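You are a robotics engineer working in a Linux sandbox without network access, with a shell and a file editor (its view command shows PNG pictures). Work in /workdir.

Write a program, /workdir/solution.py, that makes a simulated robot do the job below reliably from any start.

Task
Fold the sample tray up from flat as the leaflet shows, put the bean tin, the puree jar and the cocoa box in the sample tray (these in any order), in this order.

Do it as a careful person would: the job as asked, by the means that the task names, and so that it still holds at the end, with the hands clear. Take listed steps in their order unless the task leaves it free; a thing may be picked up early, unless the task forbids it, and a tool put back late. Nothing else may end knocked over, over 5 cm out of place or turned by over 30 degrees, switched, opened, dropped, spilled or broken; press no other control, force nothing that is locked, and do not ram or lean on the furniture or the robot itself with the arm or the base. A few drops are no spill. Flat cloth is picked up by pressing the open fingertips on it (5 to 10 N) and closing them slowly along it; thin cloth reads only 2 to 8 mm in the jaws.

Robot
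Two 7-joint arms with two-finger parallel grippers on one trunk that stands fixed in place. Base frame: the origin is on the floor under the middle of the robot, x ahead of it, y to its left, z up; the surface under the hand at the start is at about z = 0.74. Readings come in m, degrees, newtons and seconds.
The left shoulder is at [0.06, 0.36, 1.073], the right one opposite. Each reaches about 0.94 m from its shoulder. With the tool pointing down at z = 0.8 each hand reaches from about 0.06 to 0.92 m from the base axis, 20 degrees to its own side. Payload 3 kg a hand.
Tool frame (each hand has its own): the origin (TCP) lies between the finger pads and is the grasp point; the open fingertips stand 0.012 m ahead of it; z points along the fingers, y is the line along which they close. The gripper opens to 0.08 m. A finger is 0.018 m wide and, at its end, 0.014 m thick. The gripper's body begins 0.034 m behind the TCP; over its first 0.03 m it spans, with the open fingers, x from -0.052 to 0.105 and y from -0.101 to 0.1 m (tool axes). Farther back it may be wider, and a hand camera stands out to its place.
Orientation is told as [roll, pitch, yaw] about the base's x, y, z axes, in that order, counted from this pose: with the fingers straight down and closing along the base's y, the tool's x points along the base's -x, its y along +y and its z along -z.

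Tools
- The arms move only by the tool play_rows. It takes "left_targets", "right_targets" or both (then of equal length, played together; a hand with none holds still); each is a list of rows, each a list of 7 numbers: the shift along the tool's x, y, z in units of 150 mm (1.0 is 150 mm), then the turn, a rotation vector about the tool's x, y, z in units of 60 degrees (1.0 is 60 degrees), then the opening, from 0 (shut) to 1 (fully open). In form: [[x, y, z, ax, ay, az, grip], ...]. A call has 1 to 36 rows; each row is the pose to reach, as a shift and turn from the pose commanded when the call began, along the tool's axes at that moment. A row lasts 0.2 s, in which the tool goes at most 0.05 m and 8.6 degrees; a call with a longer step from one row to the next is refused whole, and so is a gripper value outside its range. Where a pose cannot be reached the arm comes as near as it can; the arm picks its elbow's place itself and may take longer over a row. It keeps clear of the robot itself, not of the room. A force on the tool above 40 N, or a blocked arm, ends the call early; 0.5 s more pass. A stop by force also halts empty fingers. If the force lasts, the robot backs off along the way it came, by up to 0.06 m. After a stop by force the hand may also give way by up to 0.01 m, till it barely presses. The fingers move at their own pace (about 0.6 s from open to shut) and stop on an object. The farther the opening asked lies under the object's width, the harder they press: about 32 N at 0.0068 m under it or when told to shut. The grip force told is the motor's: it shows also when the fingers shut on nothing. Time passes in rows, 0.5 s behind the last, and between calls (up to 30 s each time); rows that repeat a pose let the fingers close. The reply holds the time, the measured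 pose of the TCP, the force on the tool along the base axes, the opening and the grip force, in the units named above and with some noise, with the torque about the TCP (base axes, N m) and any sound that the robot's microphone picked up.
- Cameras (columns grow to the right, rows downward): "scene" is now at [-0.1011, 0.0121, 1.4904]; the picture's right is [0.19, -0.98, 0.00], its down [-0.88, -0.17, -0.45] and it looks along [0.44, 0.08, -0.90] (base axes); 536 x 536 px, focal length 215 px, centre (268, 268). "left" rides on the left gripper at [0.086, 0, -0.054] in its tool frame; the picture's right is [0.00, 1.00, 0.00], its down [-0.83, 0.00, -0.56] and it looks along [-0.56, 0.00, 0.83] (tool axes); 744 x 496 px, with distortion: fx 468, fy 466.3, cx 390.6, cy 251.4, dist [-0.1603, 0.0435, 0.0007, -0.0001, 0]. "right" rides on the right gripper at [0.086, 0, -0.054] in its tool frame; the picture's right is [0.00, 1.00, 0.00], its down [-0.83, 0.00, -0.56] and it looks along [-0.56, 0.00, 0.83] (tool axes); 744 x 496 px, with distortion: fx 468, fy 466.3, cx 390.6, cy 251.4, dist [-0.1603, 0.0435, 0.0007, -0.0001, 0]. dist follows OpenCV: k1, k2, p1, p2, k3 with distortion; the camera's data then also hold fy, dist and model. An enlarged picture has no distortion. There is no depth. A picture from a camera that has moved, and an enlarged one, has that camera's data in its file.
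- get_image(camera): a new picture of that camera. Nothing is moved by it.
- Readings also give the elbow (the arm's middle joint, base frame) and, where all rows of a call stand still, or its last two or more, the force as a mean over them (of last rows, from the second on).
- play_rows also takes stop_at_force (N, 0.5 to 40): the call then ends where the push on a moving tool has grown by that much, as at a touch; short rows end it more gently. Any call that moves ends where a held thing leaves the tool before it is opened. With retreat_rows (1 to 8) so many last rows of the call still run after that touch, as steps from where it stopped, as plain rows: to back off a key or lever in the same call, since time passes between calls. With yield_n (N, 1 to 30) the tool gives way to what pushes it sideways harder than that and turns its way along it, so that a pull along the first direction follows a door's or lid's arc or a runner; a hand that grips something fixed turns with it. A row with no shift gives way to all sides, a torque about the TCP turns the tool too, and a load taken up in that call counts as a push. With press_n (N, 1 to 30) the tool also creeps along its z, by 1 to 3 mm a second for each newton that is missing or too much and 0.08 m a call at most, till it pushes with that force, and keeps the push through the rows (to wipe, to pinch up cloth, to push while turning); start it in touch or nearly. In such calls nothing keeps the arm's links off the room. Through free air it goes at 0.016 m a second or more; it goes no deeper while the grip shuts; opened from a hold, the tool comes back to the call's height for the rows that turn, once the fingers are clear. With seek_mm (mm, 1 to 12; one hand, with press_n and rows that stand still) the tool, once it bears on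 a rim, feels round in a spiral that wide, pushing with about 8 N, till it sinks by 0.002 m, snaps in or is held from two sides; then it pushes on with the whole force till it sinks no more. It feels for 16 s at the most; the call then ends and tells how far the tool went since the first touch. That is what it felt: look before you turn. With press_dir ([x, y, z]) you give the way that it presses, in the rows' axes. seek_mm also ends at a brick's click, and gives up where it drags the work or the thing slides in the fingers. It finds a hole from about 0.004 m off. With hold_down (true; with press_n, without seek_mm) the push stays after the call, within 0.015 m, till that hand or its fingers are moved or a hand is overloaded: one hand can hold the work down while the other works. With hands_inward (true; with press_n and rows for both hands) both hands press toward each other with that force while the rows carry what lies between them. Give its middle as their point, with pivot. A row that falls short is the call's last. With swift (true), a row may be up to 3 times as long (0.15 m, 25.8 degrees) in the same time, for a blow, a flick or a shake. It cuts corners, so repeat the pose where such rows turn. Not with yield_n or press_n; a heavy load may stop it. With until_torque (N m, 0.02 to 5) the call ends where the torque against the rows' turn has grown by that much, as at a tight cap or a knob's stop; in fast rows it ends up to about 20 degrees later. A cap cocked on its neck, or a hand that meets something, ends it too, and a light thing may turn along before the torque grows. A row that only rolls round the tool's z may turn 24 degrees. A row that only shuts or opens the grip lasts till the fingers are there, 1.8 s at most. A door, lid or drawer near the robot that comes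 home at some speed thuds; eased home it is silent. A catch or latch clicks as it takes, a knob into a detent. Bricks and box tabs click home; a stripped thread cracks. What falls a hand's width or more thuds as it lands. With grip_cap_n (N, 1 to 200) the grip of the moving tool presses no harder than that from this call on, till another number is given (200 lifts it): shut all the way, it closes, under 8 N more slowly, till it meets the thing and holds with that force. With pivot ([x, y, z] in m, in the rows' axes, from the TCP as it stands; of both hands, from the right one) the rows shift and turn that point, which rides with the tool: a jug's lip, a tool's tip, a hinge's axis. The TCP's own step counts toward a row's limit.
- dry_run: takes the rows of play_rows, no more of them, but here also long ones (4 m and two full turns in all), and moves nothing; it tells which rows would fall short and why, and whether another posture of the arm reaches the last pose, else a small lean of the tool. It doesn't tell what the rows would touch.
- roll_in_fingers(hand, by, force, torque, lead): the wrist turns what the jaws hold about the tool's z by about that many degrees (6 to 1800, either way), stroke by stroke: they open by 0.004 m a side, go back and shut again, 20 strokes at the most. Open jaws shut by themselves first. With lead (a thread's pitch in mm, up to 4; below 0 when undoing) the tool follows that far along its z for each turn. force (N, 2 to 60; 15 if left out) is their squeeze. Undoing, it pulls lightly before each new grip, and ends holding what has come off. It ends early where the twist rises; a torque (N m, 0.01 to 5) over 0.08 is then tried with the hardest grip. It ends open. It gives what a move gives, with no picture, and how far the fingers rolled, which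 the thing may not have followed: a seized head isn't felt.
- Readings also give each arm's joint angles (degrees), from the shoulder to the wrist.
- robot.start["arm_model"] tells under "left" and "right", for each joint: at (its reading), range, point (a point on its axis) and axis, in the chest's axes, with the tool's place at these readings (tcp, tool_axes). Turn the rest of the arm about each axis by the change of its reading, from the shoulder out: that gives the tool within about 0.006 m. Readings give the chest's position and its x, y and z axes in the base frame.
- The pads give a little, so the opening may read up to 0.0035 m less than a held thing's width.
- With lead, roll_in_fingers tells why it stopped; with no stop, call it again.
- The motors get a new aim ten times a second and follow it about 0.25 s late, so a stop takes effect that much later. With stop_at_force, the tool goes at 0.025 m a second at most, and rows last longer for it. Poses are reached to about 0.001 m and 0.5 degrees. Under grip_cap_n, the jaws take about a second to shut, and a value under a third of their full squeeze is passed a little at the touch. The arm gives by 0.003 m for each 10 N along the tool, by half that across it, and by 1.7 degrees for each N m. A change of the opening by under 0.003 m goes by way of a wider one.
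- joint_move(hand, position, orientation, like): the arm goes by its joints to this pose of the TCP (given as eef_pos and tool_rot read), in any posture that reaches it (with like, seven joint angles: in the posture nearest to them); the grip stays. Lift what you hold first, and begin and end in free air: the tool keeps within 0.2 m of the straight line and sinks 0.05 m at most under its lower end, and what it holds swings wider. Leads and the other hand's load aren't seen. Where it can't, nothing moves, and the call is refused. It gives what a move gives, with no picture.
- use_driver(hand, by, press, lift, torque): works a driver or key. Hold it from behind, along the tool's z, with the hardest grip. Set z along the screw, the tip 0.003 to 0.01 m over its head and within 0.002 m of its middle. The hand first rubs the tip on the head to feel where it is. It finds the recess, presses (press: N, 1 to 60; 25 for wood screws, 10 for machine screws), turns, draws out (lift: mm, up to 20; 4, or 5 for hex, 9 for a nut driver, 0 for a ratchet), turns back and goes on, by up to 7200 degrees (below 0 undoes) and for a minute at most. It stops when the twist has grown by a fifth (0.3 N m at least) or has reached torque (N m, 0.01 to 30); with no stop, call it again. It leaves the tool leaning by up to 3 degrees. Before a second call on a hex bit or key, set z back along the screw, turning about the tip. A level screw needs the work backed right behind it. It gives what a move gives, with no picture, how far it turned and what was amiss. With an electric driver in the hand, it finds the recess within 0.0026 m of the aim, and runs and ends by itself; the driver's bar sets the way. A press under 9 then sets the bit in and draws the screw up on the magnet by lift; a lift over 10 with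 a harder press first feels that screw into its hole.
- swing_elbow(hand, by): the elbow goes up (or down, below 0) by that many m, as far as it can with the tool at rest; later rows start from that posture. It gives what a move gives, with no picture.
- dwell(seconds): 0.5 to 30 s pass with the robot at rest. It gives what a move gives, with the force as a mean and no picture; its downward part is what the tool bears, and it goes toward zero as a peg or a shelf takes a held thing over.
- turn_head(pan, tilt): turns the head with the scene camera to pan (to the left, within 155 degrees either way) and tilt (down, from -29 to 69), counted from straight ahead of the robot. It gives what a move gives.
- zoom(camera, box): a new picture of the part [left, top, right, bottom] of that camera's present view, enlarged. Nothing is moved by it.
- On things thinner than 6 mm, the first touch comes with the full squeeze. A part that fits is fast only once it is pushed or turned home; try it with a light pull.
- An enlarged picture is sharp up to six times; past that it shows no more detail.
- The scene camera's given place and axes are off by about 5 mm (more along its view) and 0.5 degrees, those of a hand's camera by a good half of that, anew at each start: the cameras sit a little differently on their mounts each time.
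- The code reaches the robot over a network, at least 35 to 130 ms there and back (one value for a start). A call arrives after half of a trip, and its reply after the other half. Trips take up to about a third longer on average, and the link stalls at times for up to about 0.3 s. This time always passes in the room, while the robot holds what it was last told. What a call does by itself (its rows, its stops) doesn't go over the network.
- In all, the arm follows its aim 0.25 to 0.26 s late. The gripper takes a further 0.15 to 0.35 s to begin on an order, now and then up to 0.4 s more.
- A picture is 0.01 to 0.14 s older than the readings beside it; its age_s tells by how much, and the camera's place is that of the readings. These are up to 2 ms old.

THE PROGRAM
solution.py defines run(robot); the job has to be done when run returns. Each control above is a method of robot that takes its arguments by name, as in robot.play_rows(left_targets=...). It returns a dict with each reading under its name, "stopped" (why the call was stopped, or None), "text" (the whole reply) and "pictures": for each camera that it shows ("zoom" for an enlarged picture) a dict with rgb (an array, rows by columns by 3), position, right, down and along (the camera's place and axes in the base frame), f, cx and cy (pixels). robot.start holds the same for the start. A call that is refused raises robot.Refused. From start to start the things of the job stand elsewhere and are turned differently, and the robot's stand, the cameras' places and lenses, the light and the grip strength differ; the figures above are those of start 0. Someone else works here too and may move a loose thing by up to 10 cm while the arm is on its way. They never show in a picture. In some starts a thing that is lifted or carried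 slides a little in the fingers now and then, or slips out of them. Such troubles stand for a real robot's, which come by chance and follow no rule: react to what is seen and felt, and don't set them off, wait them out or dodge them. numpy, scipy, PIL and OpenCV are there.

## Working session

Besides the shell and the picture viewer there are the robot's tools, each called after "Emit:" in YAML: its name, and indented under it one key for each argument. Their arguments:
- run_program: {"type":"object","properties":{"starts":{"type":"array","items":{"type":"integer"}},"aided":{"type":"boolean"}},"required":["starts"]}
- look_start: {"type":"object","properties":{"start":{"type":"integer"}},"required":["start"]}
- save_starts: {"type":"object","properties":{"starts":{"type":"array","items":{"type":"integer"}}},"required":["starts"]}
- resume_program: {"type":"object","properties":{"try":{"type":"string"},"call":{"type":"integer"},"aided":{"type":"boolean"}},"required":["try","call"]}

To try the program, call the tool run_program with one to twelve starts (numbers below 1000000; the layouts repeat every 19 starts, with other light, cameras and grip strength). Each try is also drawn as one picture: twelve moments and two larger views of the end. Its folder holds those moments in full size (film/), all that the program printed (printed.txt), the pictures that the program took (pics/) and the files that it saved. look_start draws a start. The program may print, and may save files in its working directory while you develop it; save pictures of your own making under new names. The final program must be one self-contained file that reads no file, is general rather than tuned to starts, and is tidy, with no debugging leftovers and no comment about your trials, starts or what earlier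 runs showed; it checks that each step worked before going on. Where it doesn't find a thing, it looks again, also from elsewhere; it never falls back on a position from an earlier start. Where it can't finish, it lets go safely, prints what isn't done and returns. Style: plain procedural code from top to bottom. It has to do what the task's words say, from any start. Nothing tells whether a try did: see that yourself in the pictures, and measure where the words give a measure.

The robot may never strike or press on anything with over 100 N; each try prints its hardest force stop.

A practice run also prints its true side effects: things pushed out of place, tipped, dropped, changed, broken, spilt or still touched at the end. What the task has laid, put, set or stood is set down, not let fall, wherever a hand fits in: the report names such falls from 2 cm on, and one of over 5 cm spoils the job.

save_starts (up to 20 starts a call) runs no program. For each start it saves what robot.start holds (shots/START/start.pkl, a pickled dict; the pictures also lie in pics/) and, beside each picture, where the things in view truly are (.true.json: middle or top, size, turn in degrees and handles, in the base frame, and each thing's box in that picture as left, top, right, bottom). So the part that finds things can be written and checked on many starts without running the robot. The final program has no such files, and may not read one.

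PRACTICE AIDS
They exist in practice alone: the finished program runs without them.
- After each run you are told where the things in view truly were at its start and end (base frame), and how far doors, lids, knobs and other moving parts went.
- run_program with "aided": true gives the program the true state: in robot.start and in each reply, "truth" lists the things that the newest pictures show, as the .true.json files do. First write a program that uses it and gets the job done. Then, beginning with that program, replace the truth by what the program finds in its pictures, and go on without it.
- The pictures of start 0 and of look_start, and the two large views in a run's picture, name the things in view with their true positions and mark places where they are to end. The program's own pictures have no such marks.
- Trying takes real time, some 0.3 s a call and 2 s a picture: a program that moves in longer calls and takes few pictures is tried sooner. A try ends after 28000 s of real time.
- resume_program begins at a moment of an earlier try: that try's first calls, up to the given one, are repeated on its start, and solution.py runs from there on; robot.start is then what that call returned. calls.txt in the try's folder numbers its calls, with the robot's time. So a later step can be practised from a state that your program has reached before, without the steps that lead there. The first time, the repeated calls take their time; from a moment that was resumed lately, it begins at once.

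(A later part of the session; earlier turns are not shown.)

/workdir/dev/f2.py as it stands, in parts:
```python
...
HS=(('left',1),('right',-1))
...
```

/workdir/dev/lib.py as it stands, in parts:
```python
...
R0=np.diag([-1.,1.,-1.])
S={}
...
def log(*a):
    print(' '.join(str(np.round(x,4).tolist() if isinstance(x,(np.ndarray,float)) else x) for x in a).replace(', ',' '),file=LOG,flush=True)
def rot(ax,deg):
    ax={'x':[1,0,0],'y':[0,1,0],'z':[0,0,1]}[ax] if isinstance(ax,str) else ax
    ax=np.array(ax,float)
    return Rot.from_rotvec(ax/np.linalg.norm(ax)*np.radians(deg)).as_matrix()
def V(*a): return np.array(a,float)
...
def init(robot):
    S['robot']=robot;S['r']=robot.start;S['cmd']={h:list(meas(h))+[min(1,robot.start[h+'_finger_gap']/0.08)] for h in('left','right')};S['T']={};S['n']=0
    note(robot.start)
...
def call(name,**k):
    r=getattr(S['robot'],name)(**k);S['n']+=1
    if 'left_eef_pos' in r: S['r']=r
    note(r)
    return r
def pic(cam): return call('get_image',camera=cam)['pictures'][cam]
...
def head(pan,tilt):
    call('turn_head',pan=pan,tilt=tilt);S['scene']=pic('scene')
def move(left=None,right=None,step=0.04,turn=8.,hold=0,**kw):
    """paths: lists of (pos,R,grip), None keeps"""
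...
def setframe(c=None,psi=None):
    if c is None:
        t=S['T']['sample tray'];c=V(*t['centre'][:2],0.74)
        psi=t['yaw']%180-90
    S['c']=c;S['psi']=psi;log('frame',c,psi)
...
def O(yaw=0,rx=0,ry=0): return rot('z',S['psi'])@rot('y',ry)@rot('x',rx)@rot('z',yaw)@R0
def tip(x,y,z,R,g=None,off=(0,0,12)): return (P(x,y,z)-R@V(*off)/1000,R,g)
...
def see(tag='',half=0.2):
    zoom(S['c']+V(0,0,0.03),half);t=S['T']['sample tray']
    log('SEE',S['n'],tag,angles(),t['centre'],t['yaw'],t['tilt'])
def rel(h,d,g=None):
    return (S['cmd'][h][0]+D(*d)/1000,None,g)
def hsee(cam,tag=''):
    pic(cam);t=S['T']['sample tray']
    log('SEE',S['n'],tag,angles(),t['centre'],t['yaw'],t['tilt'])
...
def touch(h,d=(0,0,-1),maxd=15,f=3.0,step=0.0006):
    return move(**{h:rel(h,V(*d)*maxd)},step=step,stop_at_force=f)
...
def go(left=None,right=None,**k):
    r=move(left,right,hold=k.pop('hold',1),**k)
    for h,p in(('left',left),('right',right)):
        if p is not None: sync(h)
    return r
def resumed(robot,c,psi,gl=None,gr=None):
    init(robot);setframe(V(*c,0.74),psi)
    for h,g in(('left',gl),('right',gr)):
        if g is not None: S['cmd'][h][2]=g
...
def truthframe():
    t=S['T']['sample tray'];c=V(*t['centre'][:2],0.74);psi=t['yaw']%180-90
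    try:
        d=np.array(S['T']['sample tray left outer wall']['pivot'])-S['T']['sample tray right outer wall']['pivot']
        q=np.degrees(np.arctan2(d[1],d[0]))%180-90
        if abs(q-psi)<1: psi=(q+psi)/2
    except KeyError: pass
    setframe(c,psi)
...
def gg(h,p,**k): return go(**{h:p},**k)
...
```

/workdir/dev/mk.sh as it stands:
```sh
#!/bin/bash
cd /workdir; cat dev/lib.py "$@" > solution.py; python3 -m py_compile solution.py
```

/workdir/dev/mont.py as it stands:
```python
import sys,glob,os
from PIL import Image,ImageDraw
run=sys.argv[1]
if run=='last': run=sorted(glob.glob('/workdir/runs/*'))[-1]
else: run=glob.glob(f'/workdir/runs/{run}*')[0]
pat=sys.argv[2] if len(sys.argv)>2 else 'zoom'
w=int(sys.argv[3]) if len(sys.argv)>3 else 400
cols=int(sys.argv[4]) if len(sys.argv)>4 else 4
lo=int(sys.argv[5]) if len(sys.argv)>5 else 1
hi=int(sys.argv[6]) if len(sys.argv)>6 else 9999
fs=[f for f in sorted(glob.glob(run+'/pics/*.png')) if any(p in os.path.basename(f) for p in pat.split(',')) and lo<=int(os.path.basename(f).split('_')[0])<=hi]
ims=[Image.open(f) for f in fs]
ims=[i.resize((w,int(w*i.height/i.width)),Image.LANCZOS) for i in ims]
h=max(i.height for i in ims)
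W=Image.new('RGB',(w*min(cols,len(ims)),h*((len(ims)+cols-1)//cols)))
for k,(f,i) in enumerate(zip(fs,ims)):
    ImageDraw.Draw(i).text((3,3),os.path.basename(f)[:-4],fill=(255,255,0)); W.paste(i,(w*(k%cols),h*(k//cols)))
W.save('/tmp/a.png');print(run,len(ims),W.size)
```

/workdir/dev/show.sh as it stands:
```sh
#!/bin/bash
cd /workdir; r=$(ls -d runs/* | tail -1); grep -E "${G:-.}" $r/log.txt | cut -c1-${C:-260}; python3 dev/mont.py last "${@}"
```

View /tmp/a.png

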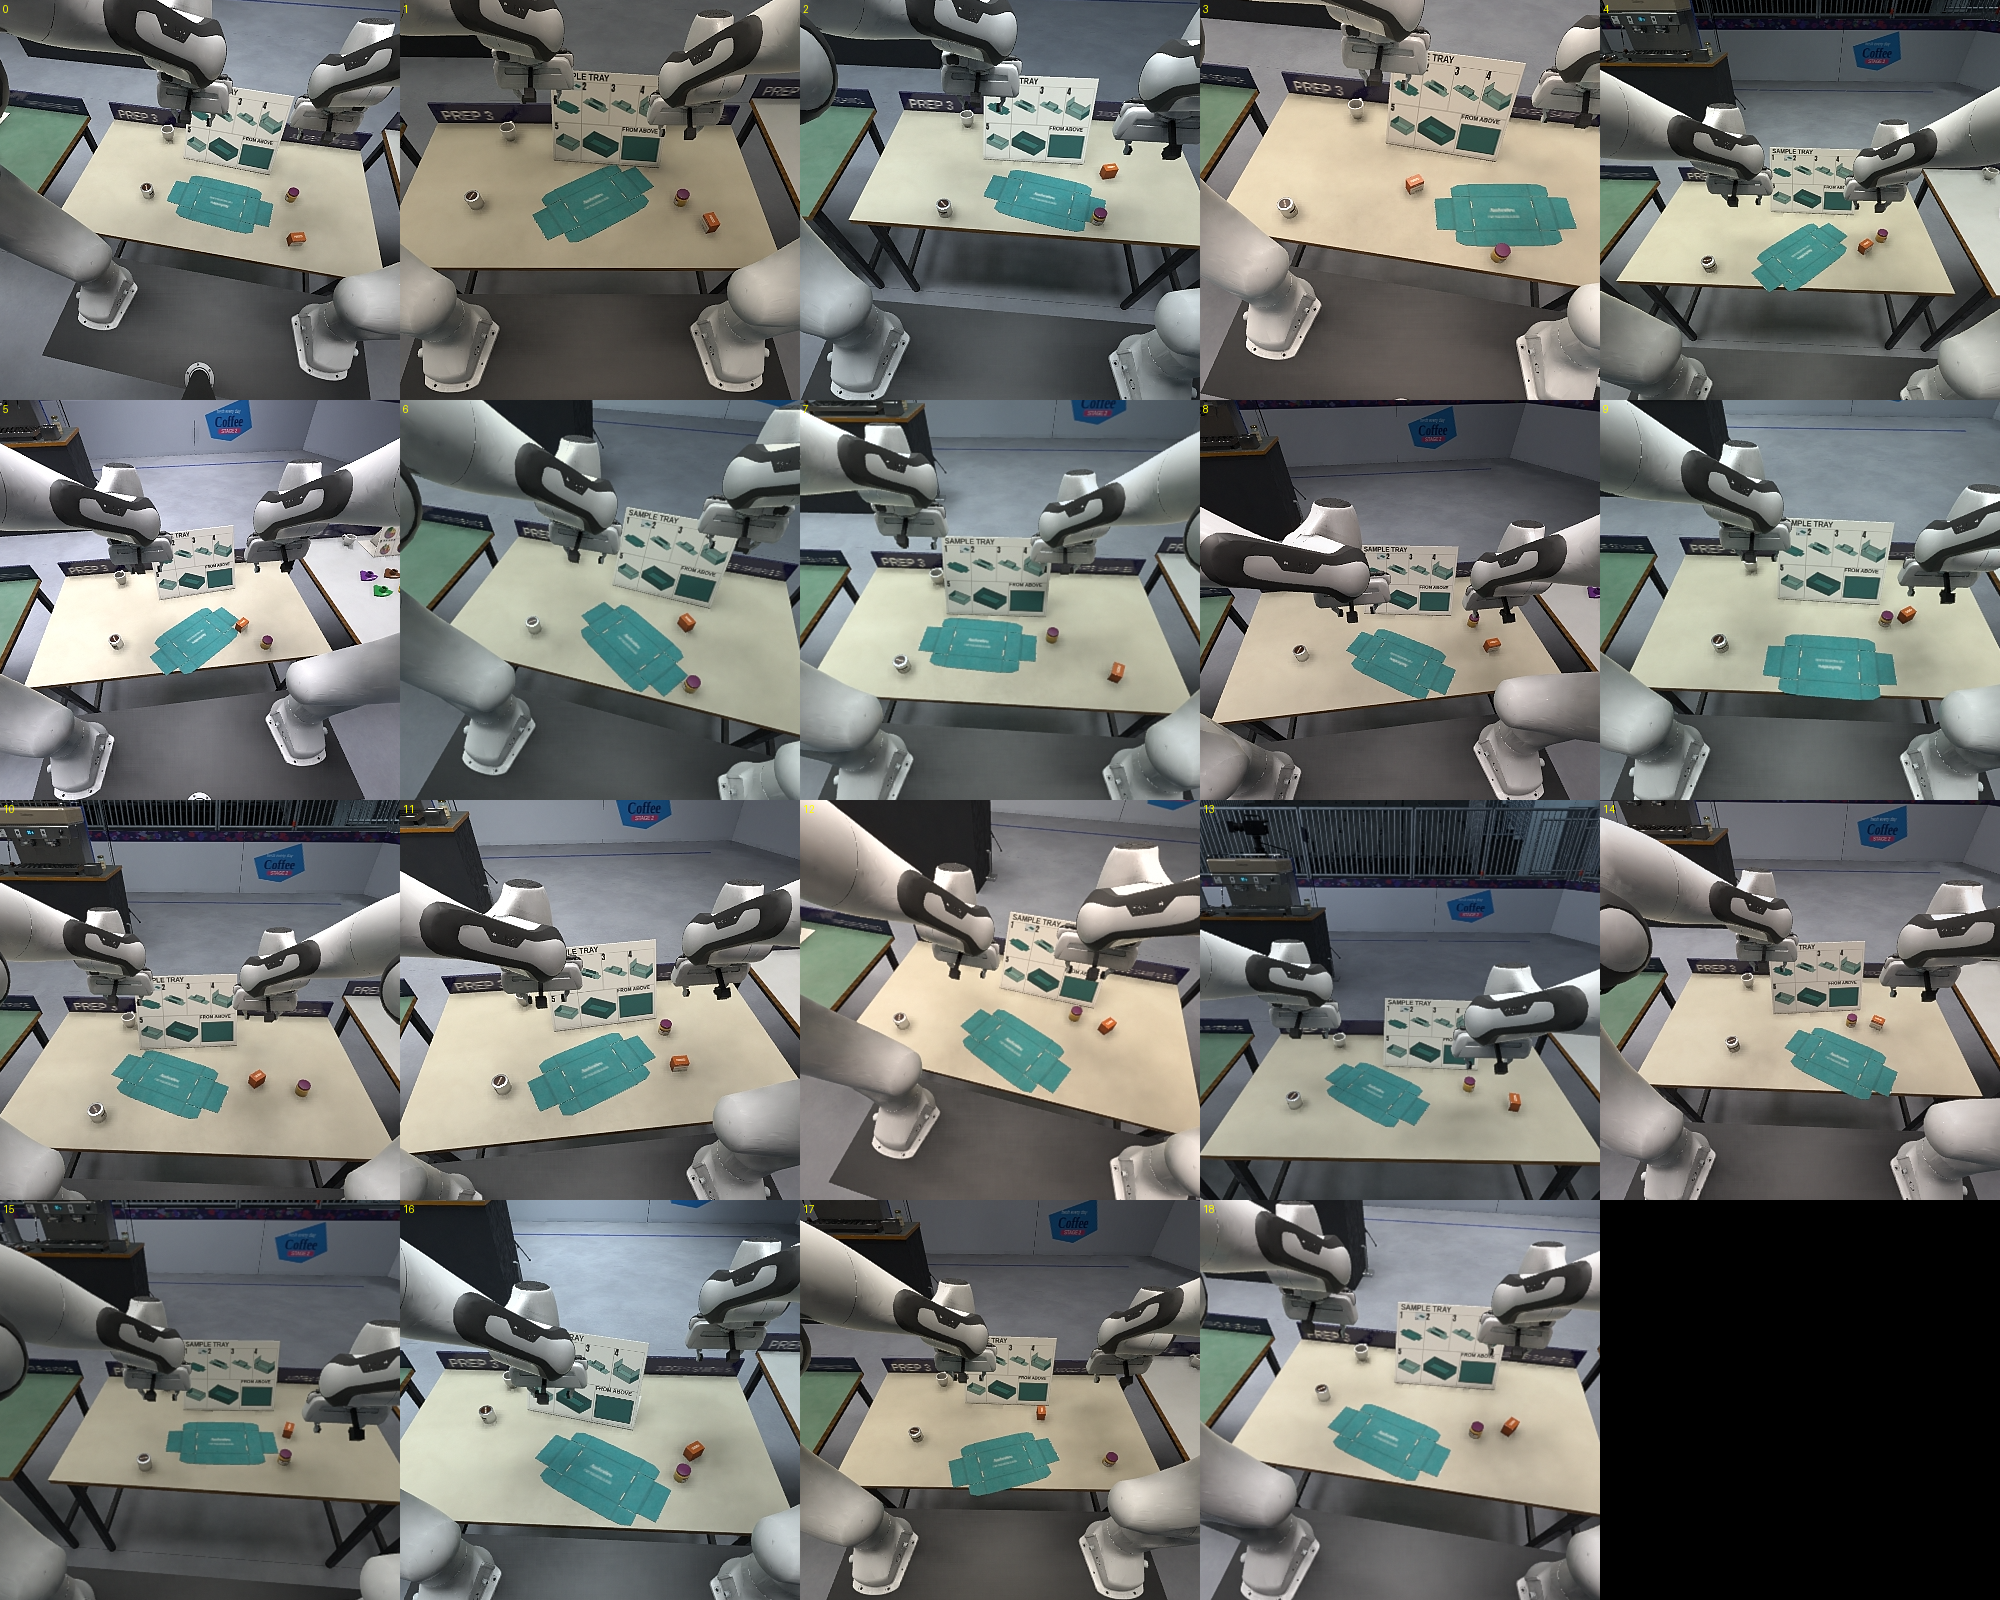

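```bash
cd /workdir; cat > dev/e13.py <<'E'
def drag(c,psi,n=10):
    Y=112
    go(**{h:tip(0,sy*Y,60,O(0),1) for h,sy in HS});go(**{h:tip(0,sy*Y,6,O(0),1) for h,sy in HS})
    for h,sy in HS: touch(h,step=0.001)
    move(**{h:rel(h,(0,0,-n*0.3)) for h,sy in HS},step=0.0006,hold=3)
    c0,p0=S['c'].copy(),S['psi'];st={h:list(S['cmd'][h]) for h,sy in HS};c=V(*c,0.74)
    for a,b in((0,.33),(.33,.66),(.66,1)):
        move(**{h:[(c0+(c-c0)*t+rot('z',(psi-p0)*t)@(st[h][0]-c0),rot('z',(psi-p0)*t)@st[h][1],None) for t in np.linspace(a,b,11)[1:]] for h,sy in HS},step=0.006,hold=2)
        hsee('left')
    setframe(c,psi)
    go(**{h:rel(h,(0,0,40)) for h,sy in HS});hsee('left')
def view(h,X,H,yaw=0):
    R=rot('z',yaw)@rot('y',34)@R0
    gg(h,(V(X[0],X[1],0.74+H)-R@V(0.086,0,-0.054),R,1),hold=2);return pic(h)
def main(robot):
    init(robot)
    go(left=(V(0.35,0.42,1.08),R0,1),right=(V(0.35,-0.42,1.08),R0,1))
    head(0,50);truthframe()
    for b in([100,120,436,340],[100,150,270,320],[266,150,436,320]): call('zoom',camera='scene',box=b)
    T=dict(S['T'])
    view('left',T['bean tin']['centre'],0.25);view('left',S['c'],0.32)
    gg('left',(V(0.4,0.35,1.0),R0,1))
    view('right',T['puree jar']['centre'],0.25);view('right',T['cocoa box']['centre'],0.25)
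    view('right',S['c'],0.32);truthframe()
    gg('right',(V(0.5,-0.2,0.95),R0,1))
    drag((0.62,0.04),0)
    go(left=(V(0.35,0.42,1.08),R0,1),right=(V(0.35,-0.42,1.08),R0,1));see()
E
dev/mk.sh dev/f2.py dev/e13.py
```

```text
(no output)
```

Emit:
run_program:
  starts: [13]
  aided: true

```text
start 13: the program ran to its end; ended at 9 s after 12 calls; force stops 0; side effects: none; picture: runs/034_start13/film.png
truly, at the start (base frame, m): sample tray middle [0.695, 0.114, 0.741], turned -122.0 degrees; bean tin middle [0.614, 0.408, 0.765], turned 163.0 degrees; sample tray inside top [0.699, 0.112, 0.742], turned -122.0 degrees; puree jar middle [0.714, -0.269, 0.764], turned 4.0 degrees; cocoa box middle [0.623, -0.42, 0.763], turned 169.0 degrees; sample tray left front ear middle [0.687, 0.276, 0.741], turned to 0.0 degrees (shut 90.0, open 0.0); sample tray front wall middle [0.615, 0.164, 0.741], turned to 0.0 degrees (shut 90.0, open 0.0); sample tray left outer wall middle [0.766, 0.228, 0.741], turned to 0.0 degrees (shut 90.0, open 0.0); sample tray left wall top middle [0.783, 0.254, 0.741], turned to 0.0 degrees (shut 90.0, open 0.0); sample tray right inner wall middle [0.591, -0.052, 0.741], turned to 0.0 degrees (shut 90.0, open 0.0); sample tray left inner wall middle [0.799, 0.28, 0.741], turned to 0.0 degrees (shut 90.0, open 0.0); sample tray right wall top middle [0.607, -0.027, 0.741], turned to 0.0 degrees (shut 90.0, open 0.0); sample tray right outer wall middle [0.624, 0.0, 0.741], turned to 0.0 degrees (shut 90.0, open 0.0); sample tray left back ear middle [0.844, 0.177, 0.741], turned to 0.0 degrees (shut 90.0, open 0.0); sample tray right back ear middle [0.704, -0.048, 0.741], turned to 0.0 degrees (shut 90.0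, open 0.0); sample tray right front ear middle [0.546, 0.05, 0.741], turned to 0.0 degrees (shut 90.0, open 0.0)
truly, at the end (base frame, m): sample tray middle [0.695, 0.114, 0.741], turned -122.0 degrees; bean tin middle [0.614, 0.408, 0.765], turned 163.0 degrees; sample tray inside top [0.699, 0.112, 0.742], turned -122.0 degrees; puree jar middle [0.714, -0.269, 0.764], turned 4.0 degrees; cocoa box middle [0.623, -0.42, 0.763], turned 169.0 degrees; sample tray left outer wall middle [0.766, 0.228, 0.741], turned to 0.0 degrees (shut 90.0, open 0.0); sample tray left front ear middle [0.687, 0.276, 0.741], turned to 0.0 degrees (shut 90.0, open 0.0); sample tray left wall top middle [0.783, 0.254, 0.741], turned to 0.0 degrees (shut 90.0, open 0.0); sample tray front wall middle [0.615, 0.164, 0.741], turned to 0.0 degrees (shut 90.0, open 0.0); sample tray left inner wall middle [0.799, 0.28, 0.741], turned to 0.0 degrees (shut 90.0, open 0.0); sample tray left back ear middle [0.844, 0.177, 0.741], turned to 0.0 degrees (shut 90.0, open 0.0); sample tray back wall middle [0.775, 0.063, 0.741], turned to 0.0 degrees (shut 90.0, open 0.0); sample tray right outer wall middle [0.624, 0.0, 0.741], turned to 0.0 degrees (shut 90.0, open 0.0); sample tray right front ear middle [0.546, 0.05, 0.741], turned to 0.0 degrees (shut 90.0, open 0.0); sample tray right back ear middle [0.704, -0.048, 0.741], turned to 0.0 degrees (shut 90.0, open 0.0); sample tray right wall top middle [0.607, -0.027, 0.741], turned to 0.0 degrees (shut 90.0, open 0.0)
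truly, parts that move: sample tray left front ear turns from 90 (shut) to 0 (open) degrees: 0 at the start, 0 to 0 on the way, 0 at the end; sample tray front wall turns from 90 (shut) to 0 (open) degrees: 0 at the start, 0 to 0 on the way, 0 at the end; sample tray left outer wall turns from 90 (shut) to 0 (open) degrees: 0 at the start, 0 to 0 on the way, 0 at the end; sample tray left wall top turns from 90 (shut) to 0 (open) degrees: 0 at the start, 0 to 0 on the way, 0 at the end; sample tray right inner wall turns from 90 (shut) to 0 (open) degrees: 0 at the start, 0 to 0 on the way, 0 at the end; sample tray left inner wall turns from 90 (shut) to 0 (open) degrees: 0 at the start, 0 to 0 on the way, 0 at the end; sample tray right wall top turns from 90 (shut) to 0 (open) degrees: 0 at the start, 0 to 0 on the way, 0 at the end; sample tray right outer wall turns from 90 (shut) to 0 (open) degrees: 0 at the start, 0 to 0 on the way, 0 at the end
```

```bash
cd /workdir; C=200 dev/show.sh left,right,zoom,scene 500 4
```

```text
#1 l [349.8 420.7 1074.3] e5.7 F [0.3 0.6 0.2] g80.0 r [350.6 -419.4 1081.0] e1.3 F [0.1 0.5 0.1] g80.2
frame [0.695 0.114 0.74] -32.0171
#7 l [-196.8 227.5 154.3] e7.9 F [-0.5 0.8 -0.1] g80.0
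#9 l [-31.1 69.0 199.0] e80.9 F [-0.5 -0.4 1.5] g80.0 left hand out of reach approached as far as the arm can: row 6 (row 6: the arm is stretched; short by 0.005 m and 0.0 degrees)
ABORT reach
SEE 12   [0.695 0.114 0.741] -122.0 0
/workdir/runs/034_start13 8 (2000, 1000)
```

View /tmp/a.png

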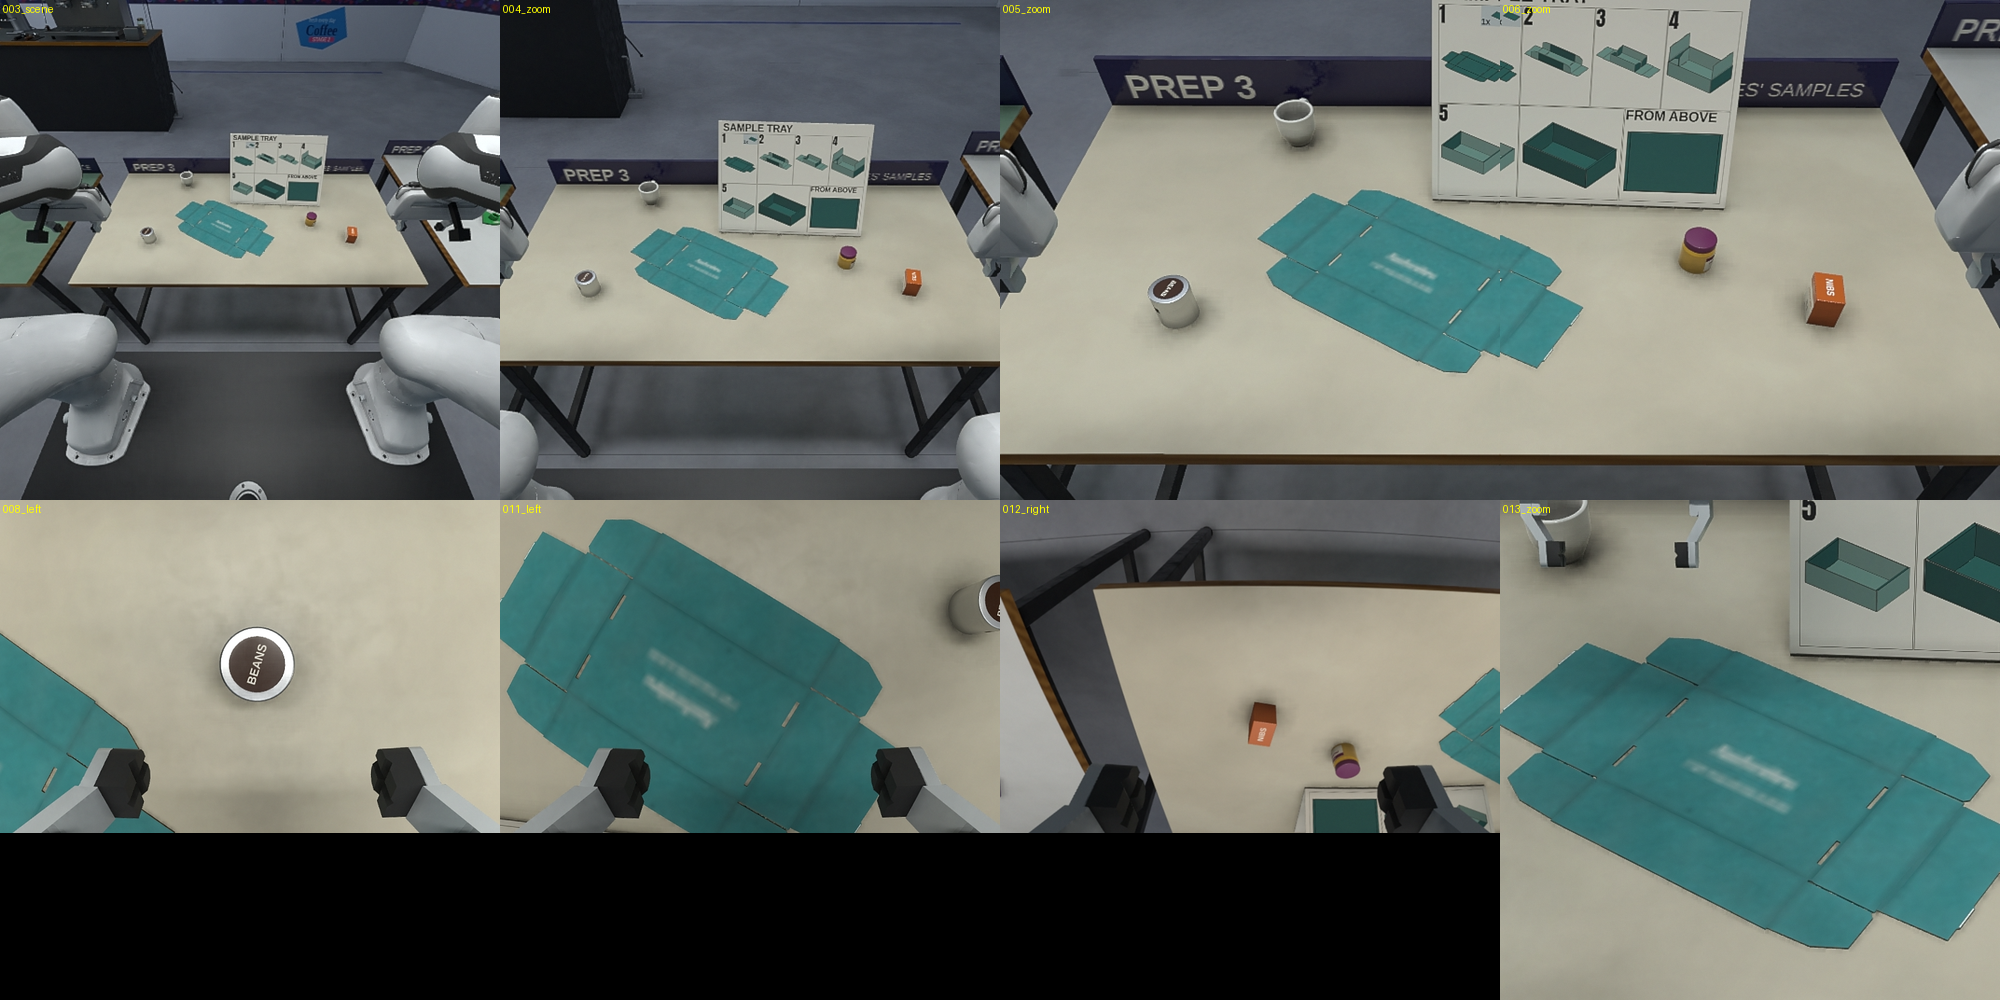

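```bash
cd /workdir; python3 - <<'E'
s=open('dev/e13.py').read()
a=s.index('def view');b=s.index('def main')
s=s[:a]+'''def view(h,X,H,tilt=15):
    R=rot('y',tilt)@R0;al=R@V(-0.56,0,0.83)
    gg(h,(V(X[0],X[1],0.74)+al*H/al[2]-R@V(0.086,0,-0.054),R,1),hold=2);return pic(h)
'''+s[b:]
s=s.replace("['centre'],0.25)","['centre'],0.22,0)")
open('dev/e13.py','w').write(s)
E
dev/mk.sh dev/f2.py dev/e13.py
```

```text
(no output)
```

Emit:
run_program:
  starts: [13]
  aided: true

```text
start 13: the program ran to its end; ended at 21 s after 19 calls; force stops 0; side effects: none; picture: runs/035_start13/film.png
truly, at the start (base frame, m): sample tray middle [0.695, 0.114, 0.741], turned -122.0 degrees; bean tin middle [0.614, 0.408, 0.765], turned 163.0 degrees; sample tray inside top [0.699, 0.112, 0.742], turned -122.0 degrees; puree jar middle [0.714, -0.269, 0.764], turned 4.0 degrees; cocoa box middle [0.623, -0.42, 0.763], turned 169.0 degrees; sample tray left front ear middle [0.687, 0.276, 0.741], turned to 0.0 degrees (shut 90.0, open 0.0); sample tray front wall middle [0.615, 0.164, 0.741], turned to 0.0 degrees (shut 90.0, open 0.0); sample tray left outer wall middle [0.766, 0.228, 0.741], turned to 0.0 degrees (shut 90.0, open 0.0); sample tray left wall top middle [0.783, 0.254, 0.741], turned to 0.0 degrees (shut 90.0, open 0.0); sample tray right inner wall middle [0.591, -0.052, 0.741], turned to 0.0 degrees (shut 90.0, open 0.0); sample tray left inner wall middle [0.799, 0.28, 0.741], turned to 0.0 degrees (shut 90.0, open 0.0); sample tray right wall top middle [0.607, -0.027, 0.741], turned to 0.0 degrees (shut 90.0, open 0.0); sample tray right outer wall middle [0.624, 0.0, 0.741], turned to 0.0 degrees (shut 90.0, open 0.0); sample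 tray left back ear middle [0.844, 0.177, 0.741], turned to 0.0 degrees (shut 90.0, open 0.0); sample tray right back ear middle [0.704, -0.048, 0.741], turned to 0.0 degrees (shut 90.0, open 0.0); sample tray right front ear middle [0.546, 0.05, 0.741], turned to 0.0 degrees (shut 90.0, open 0.0)
truly, at the end (base frame, m): sample tray middle [0.695, 0.114, 0.741], turned -122.0 degrees; bean tin middle [0.614, 0.408, 0.765], turned 163.0 degrees; sample tray inside top [0.699, 0.112, 0.742], turned -122.0 degrees; sample tray front wall middle [0.615, 0.164, 0.741], turned to 0.0 degrees (shut 90.0, open 0.0); sample tray right outer wall middle [0.624, 0.0, 0.741], turned to 0.0 degrees (shut 90.0, open 0.0); sample tray right front ear middle [0.546, 0.05, 0.741], turned to 0.0 degrees (shut 90.0, open 0.0); sample tray back wall middle [0.775, 0.063, 0.741], turned to 0.0 degrees (shut 90.0, open 0.0); sample tray right wall top middle [0.607, -0.027, 0.741], turned to 0.0 degrees (shut 90.0, open 0.0); sample tray right back ear middle [0.704, -0.048, 0.741], turned to 0.0 degrees (shut 90.0, open 0.0); sample tray right inner wall middle [0.591, -0.052, 0.741], turned to 0.0 degrees (shut 90.0, open 0.0); sample tray left outer wall middle [0.766, 0.228, 0.741], turned to 0.0 degrees (shut 90.0, open 0.0); sample tray left front ear middle [0.687, 0.276, 0.741], turned to 0.0 degrees (shut 90.0, open 0.0); sample tray left wall top middle [0.783, 0.254, 0.741], turned to 0.0 degrees (shut 90.0, open 0.0); sample tray left back ear middle [0.844, 0.177, 0.741], turned to 0.0 degrees (shut 90.0, open 0.0); sample tray left inner wall middle [0.799, 0.28, 0.741], turned to 0.0 degrees (shut 90.0, open 0.0); leaflet middle [0.933, -0.126, 0.873], turned -93.0 degrees
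truly, parts that move: sample tray left front ear turns from 90 (shut) to 0 (open) degrees: 0 at the start, 0 to 0 on the way, 0 at the end; sample tray front wall turns from 90 (shut) to 0 (open) degrees: 0 at the start, 0 to 0 on the way, 0 at the end; sample tray left outer wall turns from 90 (shut) to 0 (open) degrees: 0 at the start, 0 to 0 on the way, 0 at the end; sample tray left wall top turns from 90 (shut) to 0 (open) degrees: 0 at the start, 0 to 0 on the way, 0 at the end; sample tray right inner wall turns from 90 (shut) to 0 (open) degrees: 0 at the start, 0 to 0 on the way, 0 at the end; sample tray left inner wall turns from 90 (shut) to 0 (open) degrees: 0 at the start, 0 to 0 on the way, 0 at the end; sample tray right wall top turns from 90 (shut) to 0 (open) degrees: 0 at the start, 0 to 0 on the way, 0 at the end; sample tray right outer wall turns from 90 (shut) to 0 (open) degrees: 0 at the start, 0 to 0 on the way, 0 at the end
```

```bash
cd /workdir; C=200 dev/show.sh left,right 500 3
```

```text
#1 l [349.5 420.7 1074.6] e5.5 F [0.3 0.5 0.3] g80.0 r [350.3 -418.9 1081.3] e1.7 F [0.1 0.5 0.0] g80.2
frame [0.695 0.114 0.74] -32.0171
#7 l [-277.5 172.3 160.6] e6.7 F [-0.8 -0.1 0.3] g80.0
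#9 l [-38.6 -25.8 232.7] e2.9 F [-0.2 0.6 -0.2] g80.0
#11 l [-373.5 43.0 246.7] e2.3 F [0.1 0.2 0.0] g80.0
#12 r [167.5 -348.0 153.6] e1.4 F [0.1 0.2 -0.4] g80.2
#14 r [167.1 -523.9 153.5] e2.1 F [0.0 0.0 0.5] g80.2
#16 r [-30.6 -34.4 229.9] e13.6 F [-1.0 -0.1 0.4] g80.2 right hand out of reach approached as far as the arm can: row 14 (row 14: the arm is stretched; short by 0.011 m and 0.0 degrees)
ABORT reach
SEE 19   [0.695 0.114 0.741] -122.0 0
/workdir/runs/035_start13 6 (1500, 666)
```

View /tmp/a.png

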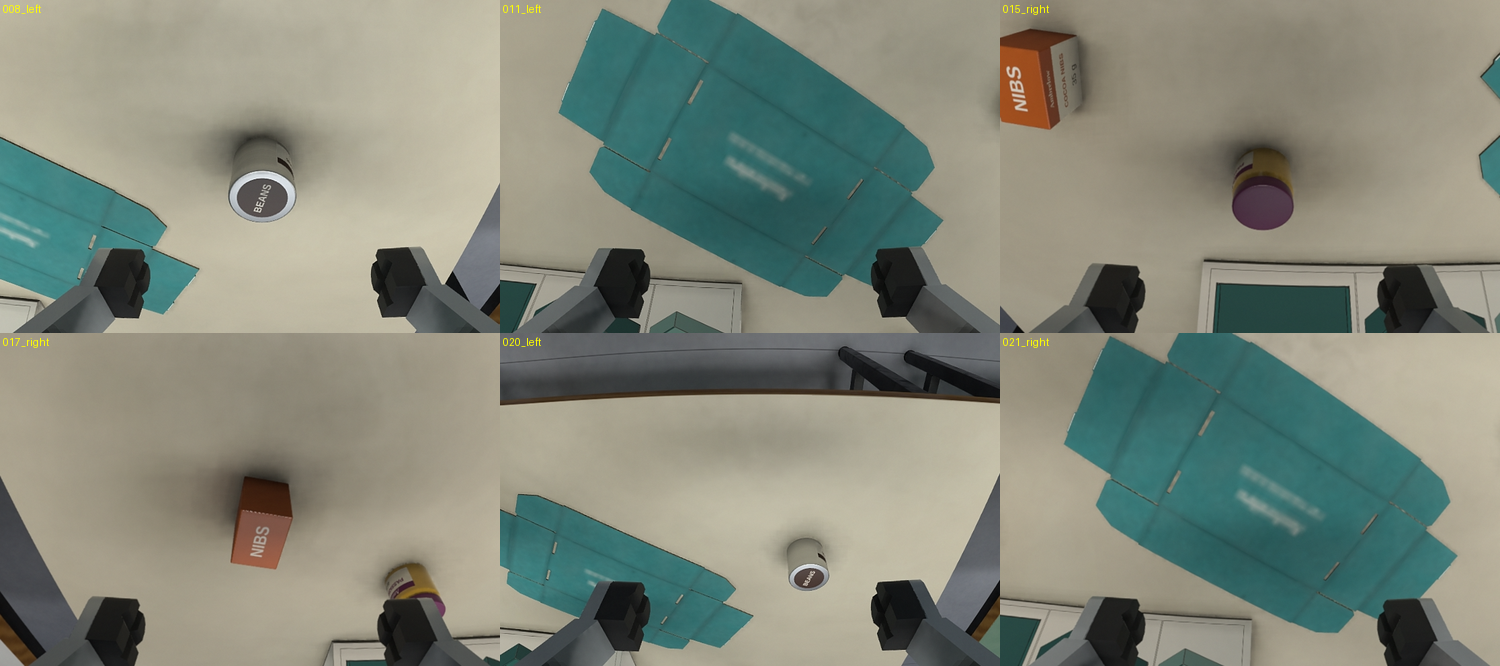

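```bash
cd /workdir; python3 - <<'E'
s=open('dev/e13.py').read()
s=s[:s.index('def main')]+'''def main(robot):
    resumed(robot,(0.695,0.114),-32,1,1)
    gg('right',(V(0.5,-0.2,0.95),R0,1))
    drag((0.62,0.02),0)
    go(left=(V(0.35,0.42,1.08),R0,1),right=(V(0.35,-0.42,1.08),R0,1));see()
'''
open('dev/e14.py','w').write(s)
E
dev/mk.sh dev/f2.py dev/e14.py
```

```text
(no output)
```

Emit:
resume_program:
  try: "035_start13"
  call: 15
  aided: true

```text
start 13: the program ran to its end; ended at 44 s after 17 calls; force stops 0; side effects: none; picture: runs/036_start13/film.png
truly, at the start (base frame, m): sample tray middle [0.695, 0.114, 0.741], turned -122.0 degrees; bean tin middle [0.614, 0.408, 0.765], turned 163.0 degrees; sample tray inside top [0.699, 0.112, 0.742], turned -122.0 degrees; puree jar middle [0.714, -0.269, 0.764], turned 4.0 degrees; cocoa box middle [0.623, -0.42, 0.763], turned 169.0 degrees; sample tray left front ear middle [0.687, 0.276, 0.741], turned to 0.0 degrees (shut 90.0, open 0.0); sample tray front wall middle [0.615, 0.164, 0.741], turned to 0.0 degrees (shut 90.0, open 0.0); sample tray left outer wall middle [0.766, 0.228, 0.741], turned to 0.0 degrees (shut 90.0, open 0.0); sample tray left wall top middle [0.783, 0.254, 0.741], turned to 0.0 degrees (shut 90.0, open 0.0); sample tray right inner wall middle [0.591, -0.052, 0.741], turned to 0.0 degrees (shut 90.0, open 0.0); sample tray left inner wall middle [0.799, 0.28, 0.741], turned to 0.0 degrees (shut 90.0, open 0.0); sample tray right wall top middle [0.607, -0.027, 0.741], turned to 0.0 degrees (shut 90.0, open 0.0); sample tray right outer wall middle [0.624, 0.0, 0.741], turned to 0.0 degrees (shut 90.0, open 0.0); sample tray left back ear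 middle [0.844, 0.177, 0.741], turned to 0.0 degrees (shut 90.0, open 0.0); sample tray right back ear middle [0.704, -0.048, 0.741], turned to 0.0 degrees (shut 90.0, open 0.0); sample tray right front ear middle [0.546, 0.05, 0.741], turned to 0.0 degrees (shut 90.0, open 0.0)
truly, at the end (base frame, m): sample tray middle [0.64, 0.056, 0.741], turned -101.0 degrees; bean tin middle [0.614, 0.408, 0.765], turned 163.0 degrees; sample tray inside top [0.643, 0.056, 0.742], turned -101.0 degrees; puree jar middle [0.714, -0.269, 0.764], turned 4.0 degrees; cocoa box middle [0.623, -0.42, 0.763], turned 169.0 degrees
truly, parts that move: sample tray left front ear turns from 90 (shut) to 0 (open) degrees: 0 at the start, 0 to 0.1 on the way, 0.1 at the end; sample tray front wall turns from 90 (shut) to 0 (open) degrees: 0 at the start, 0 to 0.1 on the way, 0.1 at the end; sample tray left outer wall turns from 90 (shut) to 0 (open) degrees: 0 at the start, 0 to 0 on the way, -0 at the end; sample tray left wall top turns from 90 (shut) to 0 (open) degrees: 0 at the start, 0 to 0.8 on the way, 0.7 at the end; sample tray right inner wall turns from 90 (shut) to 0 (open) degrees: 0 at the start, 0 to 0.2 on the way, 0.1 at the end; sample tray left inner wall turns from 90 (shut) to 0 (open) degrees: 0 at the start, 0 to 0 on the way, 0 at the end; sample tray right wall top turns from 90 (shut) to 0 (open) degrees: 0 at the start, -0.1 to 0 on the way, -0.1 at the end; sample tray right outer wall turns from 90 (shut) to 0 (open) degrees: 0 at the start, 0 to 0 on the way, 0 at the end
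```

```bash
cd /workdir; C=200 dev/show.sh left,right,zoom 500 3
```

```text
frame [0.695 0.114 0.74] -32
#1 r [1.7 -370.7 197.4] e1.4 F [0.1 0.6 0.1] g80.2
#2 l [-2.7 114.5 58.8] e3.8 F [-0.6 0.6 -0.2] g80.0 r [0.6 -111.4 60.3] e0.9 F [0.5 -0.3 -0.7] g80.2
#3 l [1.9 111.6 7.3] e2.3 F [0.4 -0.3 0.3] g80.0 r [0.3 -112.7 6.5] e0.9 F [-0.5 0.8 1.3] g80.2
#4 l [2.9 112.1 2.4] e10.2 F [0.0 0.5 0.4] g80.0 stopped in row 7
#5 r [-0.1 -112.1 2.4] e10.9 F [0.7 0.2 -0.1] g80.2 stopped in row 7
#6 l [2.9 112.2 2.2] e2.8 F [-1.4 -0.4 5.6] g80.0 r [0.1 -112.9 2.1] e2.8 F [-1.2 -1.9 5.6] g80.2
#7 l [-21.2 72.3 2.1] e3.1 F [1.2 2.6 6.3] g80.0 r [15.6 -150.2 2.2] e2.9 F [-1.9 1.1 6.6] g80.2
SEE 8   [0.681 0.095 0.741] -116.0 0
#9 l [-47.1 26.4 2.1] e2.7 F [-1.4 3.1 8.4] g80.0 r [31.3 -184.2 2.0] e2.7 F [-0.9 0.9 6.0] g80.2
SEE 10   [0.66 0.075 0.741] -108.0 0
#11 l [-70.1 -21.9 2.0] e2.9 F [1.3 3.5 7.7] g79.7 r [45.3 -216.1 2.2] e3.2 F [-0.8 1.9 6.3] g80.2
SEE 12   [0.64 0.056 0.741] -101.0 0
frame [0.62 0.02 0.74] 0
#13 l [2.1 111.2 40.6] e1.7 F [0.6 -0.7 0.3] g80.3 r [-2.9 -113.8 39.3] e3.3 F [-0.8 0.5 0.4] g80.2
SEE 14   [0.64 0.056 0.741] -101.0 0
#15 l [-267.6 400.7 326.7] e2.8 F [-0.1 -0.7 0.3] g80.3 r [-267.6 -438.0 329.9] e3.7 F [1.0 -0.4 -0.3] g80.2
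SEE 17   [0.64 0.056 0.741] -101.0 0
/workdir/runs/036_start13 6 (1500, 1000)
```

```bash
cd /workdir; cat > dev/e14.py <<'E'
def drag(c,psi,n,rows):
    Y=112
    go(**{h:tip(0,sy*Y,40,O(0),1) for h,sy in HS});go(**{h:tip(0,sy*Y,6,O(0),1) for h,sy in HS})
    for h,sy in HS: touch(h,step=0.001)
    move(**{h:rel(h,(0,0,-n)) for h,sy in HS},step=0.0006,hold=3)
    c0,p0=S['c'].copy(),S['psi'];st={h:list(S['cmd'][h]) for h,sy in HS};c=V(*c,0.74)
    move(**{h:[(c0+(c-c0)*t+rot('z',(psi-p0)*t)@(st[h][0]-c0),rot('z',(psi-p0)*t)@st[h][1],None) for t in np.linspace(0,1,rows+1)[1:]] for h,sy in HS},hold=2)
    go(**{h:rel(h,(0,0,40)) for h,sy in HS});hsee('left');log('WANT',c,psi);truthframe()
def main(robot):
    resumed(robot,(0.695,0.114),-32,1,1)
    gg('right',(V(0.5,-0.2,0.95),R0,1))
    drag((0.62,0.02),0,6,30)
    drag((0.67,0.10),-25,6,90)
    drag((0.62,0.02),0,6,10)
    drag((0.67,0.10),-25,3,90)
    drag((0.60,0.02),3,3,10)
    go(left=(V(0.35,0.42,1.08),R0,1),right=(V(0.35,-0.42,1.08),R0,1));see()
E
dev/mk.sh dev/f2.py dev/e14.py
```

```text
(no output)
```

Emit:
resume_program:
  try: "035_start13"
  call: 15
  aided: true

```text
start 13: the program ran to its end; ended at 123 s after 47 calls; force stops 1, the hardest at 40 N; side effects: sample tray is still touched; picture: runs/037_start13/film.png
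truly, at the start (base frame, m): sample tray middle [0.695, 0.114, 0.741], turned -122.0 degrees; bean tin middle [0.614, 0.408, 0.765], turned 163.0 degrees; sample tray inside top [0.699, 0.112, 0.742], turned -122.0 degrees; puree jar middle [0.714, -0.269, 0.764], turned 4.0 degrees; cocoa box middle [0.623, -0.42, 0.763], turned 169.0 degrees; sample tray left front ear middle [0.687, 0.276, 0.741], turned to 0.0 degrees (shut 90.0, open 0.0); sample tray front wall middle [0.615, 0.164, 0.741], turned to 0.0 degrees (shut 90.0, open 0.0); sample tray left outer wall middle [0.766, 0.228, 0.741], turned to 0.0 degrees (shut 90.0, open 0.0); sample tray left wall top middle [0.783, 0.254, 0.741], turned to 0.0 degrees (shut 90.0, open 0.0); sample tray right inner wall middle [0.591, -0.052, 0.741], turned to 0.0 degrees (shut 90.0, open 0.0); sample tray left inner wall middle [0.799, 0.28, 0.741], turned to 0.0 degrees (shut 90.0, open 0.0); sample tray right wall top middle [0.607, -0.027, 0.741], turned to 0.0 degrees (shut 90.0, open 0.0); sample tray right outer wall middle [0.624, 0.0, 0.741], turned to 0.0 degrees (shut 90.0, open 0.0); sample tray left back ear middle [0.844, 0.177, 0.741], turned to 0.0 degrees (shut 90.0, open 0.0); sample tray right back ear middle [0.704, -0.048, 0.741], turned to 0.0 degrees (shut 90.0, open 0.0); sample tray right front ear middle [0.546, 0.05, 0.741], turned to 0.0 degrees (shut 90.0, open 0.0)
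truly, at the end (base frame, m): sample tray middle [0.636, 0.053, 0.741], turned -101.0 degrees; bean tin middle [0.614, 0.408, 0.765], turned 163.0 degrees; sample tray inside top [0.639, 0.052, 0.742], turned -101.0 degrees; puree jar middle [0.714, -0.269, 0.764], turned 4.0 degrees; cocoa box middle [0.623, -0.42, 0.763], turned 169.0 degrees; sample tray right outer wall middle [0.61, -0.079, 0.741], turned to 0.0 degrees (shut 90.0, open 0.0); sample tray right wall top middle [0.604, -0.11, 0.741], turned to -0.1 degrees (shut 90.0, open 0.0); sample tray left outer wall middle [0.661, 0.185, 0.741], turned to 0.0 degrees (shut 90.0, open 0.0); sample tray right inner wall middle [0.598, -0.14, 0.741], turned to 0.1 degrees (shut 90.0, open 0.0); sample tray left wall top middle [0.667, 0.215, 0.741], turned to 1.1 degrees (shut 90.0, open 0.0); sample tray left front ear middle [0.57, 0.201, 0.741], turned to 0.2 degrees (shut 90.0, open 0.0); sample tray right front ear middle [0.519, -0.06, 0.741], turned to 0.2 degrees (shut 90.0, open 0.0); sample tray right back ear middle [0.702, -0.096, 0.741], turned to 0.2 degrees (shut 90.0, open 0.0); sample tray left inner wall middle [0.673, 0.245, 0.742], turned to 0.1 degrees (shut 90.0, open 0.0); sample tray front wall middle [0.543, 0.071, 0.741], turned to 0.2 degrees (shut 90.0, open 0.0); sample tray back wall middle [0.728, 0.035, 0.741], turned to 0.2 degrees (shut 90.0, open 0.0)
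truly, parts that move: sample tray left front ear turns from 90 (shut) to 0 (open) degrees: 0 at the start, 0 to 0.2 on the way, 0.2 at the end; sample tray front wall turns from 90 (shut) to 0 (open) degrees: 0 at the start, 0 to 0.2 on the way, 0.2 at the end; sample tray left outer wall turns from 90 (shut) to 0 (open) degrees: 0 at the start, 0 to 0 on the way, 0 at the end; sample tray left wall top turns from 90 (shut) to 0 (open) degrees: 0 at the start, -0.2 to 1.1 on the way, 1.1 at the end; sample tray right inner wall turns from 90 (shut) to 0 (open) degrees: 0 at the start, 0 to 0.2 on the way, 0.1 at the end; sample tray left inner wall turns from 90 (shut) to 0 (open) degrees: 0 at the start, -0.1 to 0.2 on the way, 0.1 at the end; sample tray right wall top turns from 90 (shut) to 0 (open) degrees: 0 at the start, -0.2 to 0.2 on the way, -0.1 at the end; sample tray right outer wall turns from 90 (shut) to 0 (open) degrees: 0 at the start, 0 to 0 on the way, 0 at the end
```

```bash
cd /workdir; G='WANT|frame|ABORT|F \[[^ ]* [^ ]* ([4-9]|[1-4][0-9])\.' C=140 dev/show.sh left,right,zoom 500 3
```

```text
frame [0.695 0.114 0.74] -32
#6 l [2.1 113.5 2.2] e5.9 F [-1.6 -0.4 9.4] g80.0 r [0.9 -112.6 2.3] e5.8 F [-3.4 -4.9 11.8] g80.2
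#7 l [-70.9 -20.6 2.2] e6.4 F [1.3 3.5 9.7] g79.9 r [45.9 -212.7 2.1] e5.7 F [-3.0 2.1 9.3] g79.5
WANT [0.62 0.02 0.74] 0
frame [0.637 0.05 0.74] -8.8525
#14 l [2.2 111.4 2.3] e5.6 F [-4.0 0.3 11.5] g80.0 r [-1.3 -112.8 2.2] e5.6 F [-3.0 -0.2 11.4] g80.2
#15 l [24.9 131.6 2.3] e5.7 F [-4.3 -0.7 13.7] g79.9 r [-1.2 -92.4 2.4] e6.8 F [1.1 -4.8 11.1] g80.3
#16 l [47.2 150.9 2.3] e5.7 F [-3.3 -2.4 11.3] g79.8 r [-3.7 -68.5 2.2] e6.7 F [0.9 -5.0 11.7] g80.3
#17 l [58.3 161.0 2.2] e5.6 F [-0.9 0.2 9.2] g79.6 r [-5.0 -55.7 2.4] e6.8 F [2.9 -5.2 10.7] g80.3
WANT [0.67 0.1 0.74] -25
frame [0.668 0.095 0.74] -23.0283
#24 l [0.5 113.3 2.2] e5.8 F [-3.7 -1.8 12.3] g79.9 r [0.4 -112.1 2.2] e5.7 F [-3.7 -3.4 11.6] g80.3
#25 l [-55.2 19.0 2.1] e7.4 F [2.2 4.8 12.6] g79.7 r [29.6 -188.8 2.1] e6.0 F [-1.7 1.0 9.9] g79.8
WANT [0.62 0.02 0.74] 0
frame [0.633 0.044 0.74] -8.0842
#32 l [1.4 111.7 2.2] e2.8 F [-2.4 0.4 6.5] g79.7 r [1.2 -111.8 2.3] e3.1 F [-1.1 -1.7 7.5] g79.9
#33 l [26.1 134.7 2.2] e2.8 F [-1.4 -1.2 7.4] g79.7 r [-0.3 -88.0 2.2] e3.2 F [1.1 -3.5 8.3] g79.9
#34 l [49.1 156.2 2.1] e3.0 F [-2.2 -0.6 9.4] g79.7 r [-2.8 -61.4 2.2] e3.0 F [-0.2 -1.9 7.8] g80.0
#35 l [62.7 166.6 2.2] e2.9 F [-2.7 -1.8 8.4] g80.0 r [-3.4 -47.8 2.4] e3.2 F [0.9 -0.9 5.9] g80.0
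WANT [0.67 0.1 0.74] -25
frame [0.662 0.082 0.74] -20.2463
#42 l [0.5 112.4 2.4] e2.9 F [-1.8 1.4 6.1] g79.8 r [-0.7 -114.4 2.2] e3.1 F [-0.6 -1.1 4.5] g80.0
#43 l [-57.2 51.7 2.3] e37.0 F [0.6 0.2 -0.1] g79.8 r [5.6 -164.2 2.2] e19.8 F [-2.4 -1.8 7.1] g80.0 stopped in row 9
ABORT stopped in row 9 (left hand): the force on the tool passed its limit at 40 N (the readings are from after the stop); the commanded pos
/workdir/runs/037_start13 8 (1500, 1500)
```

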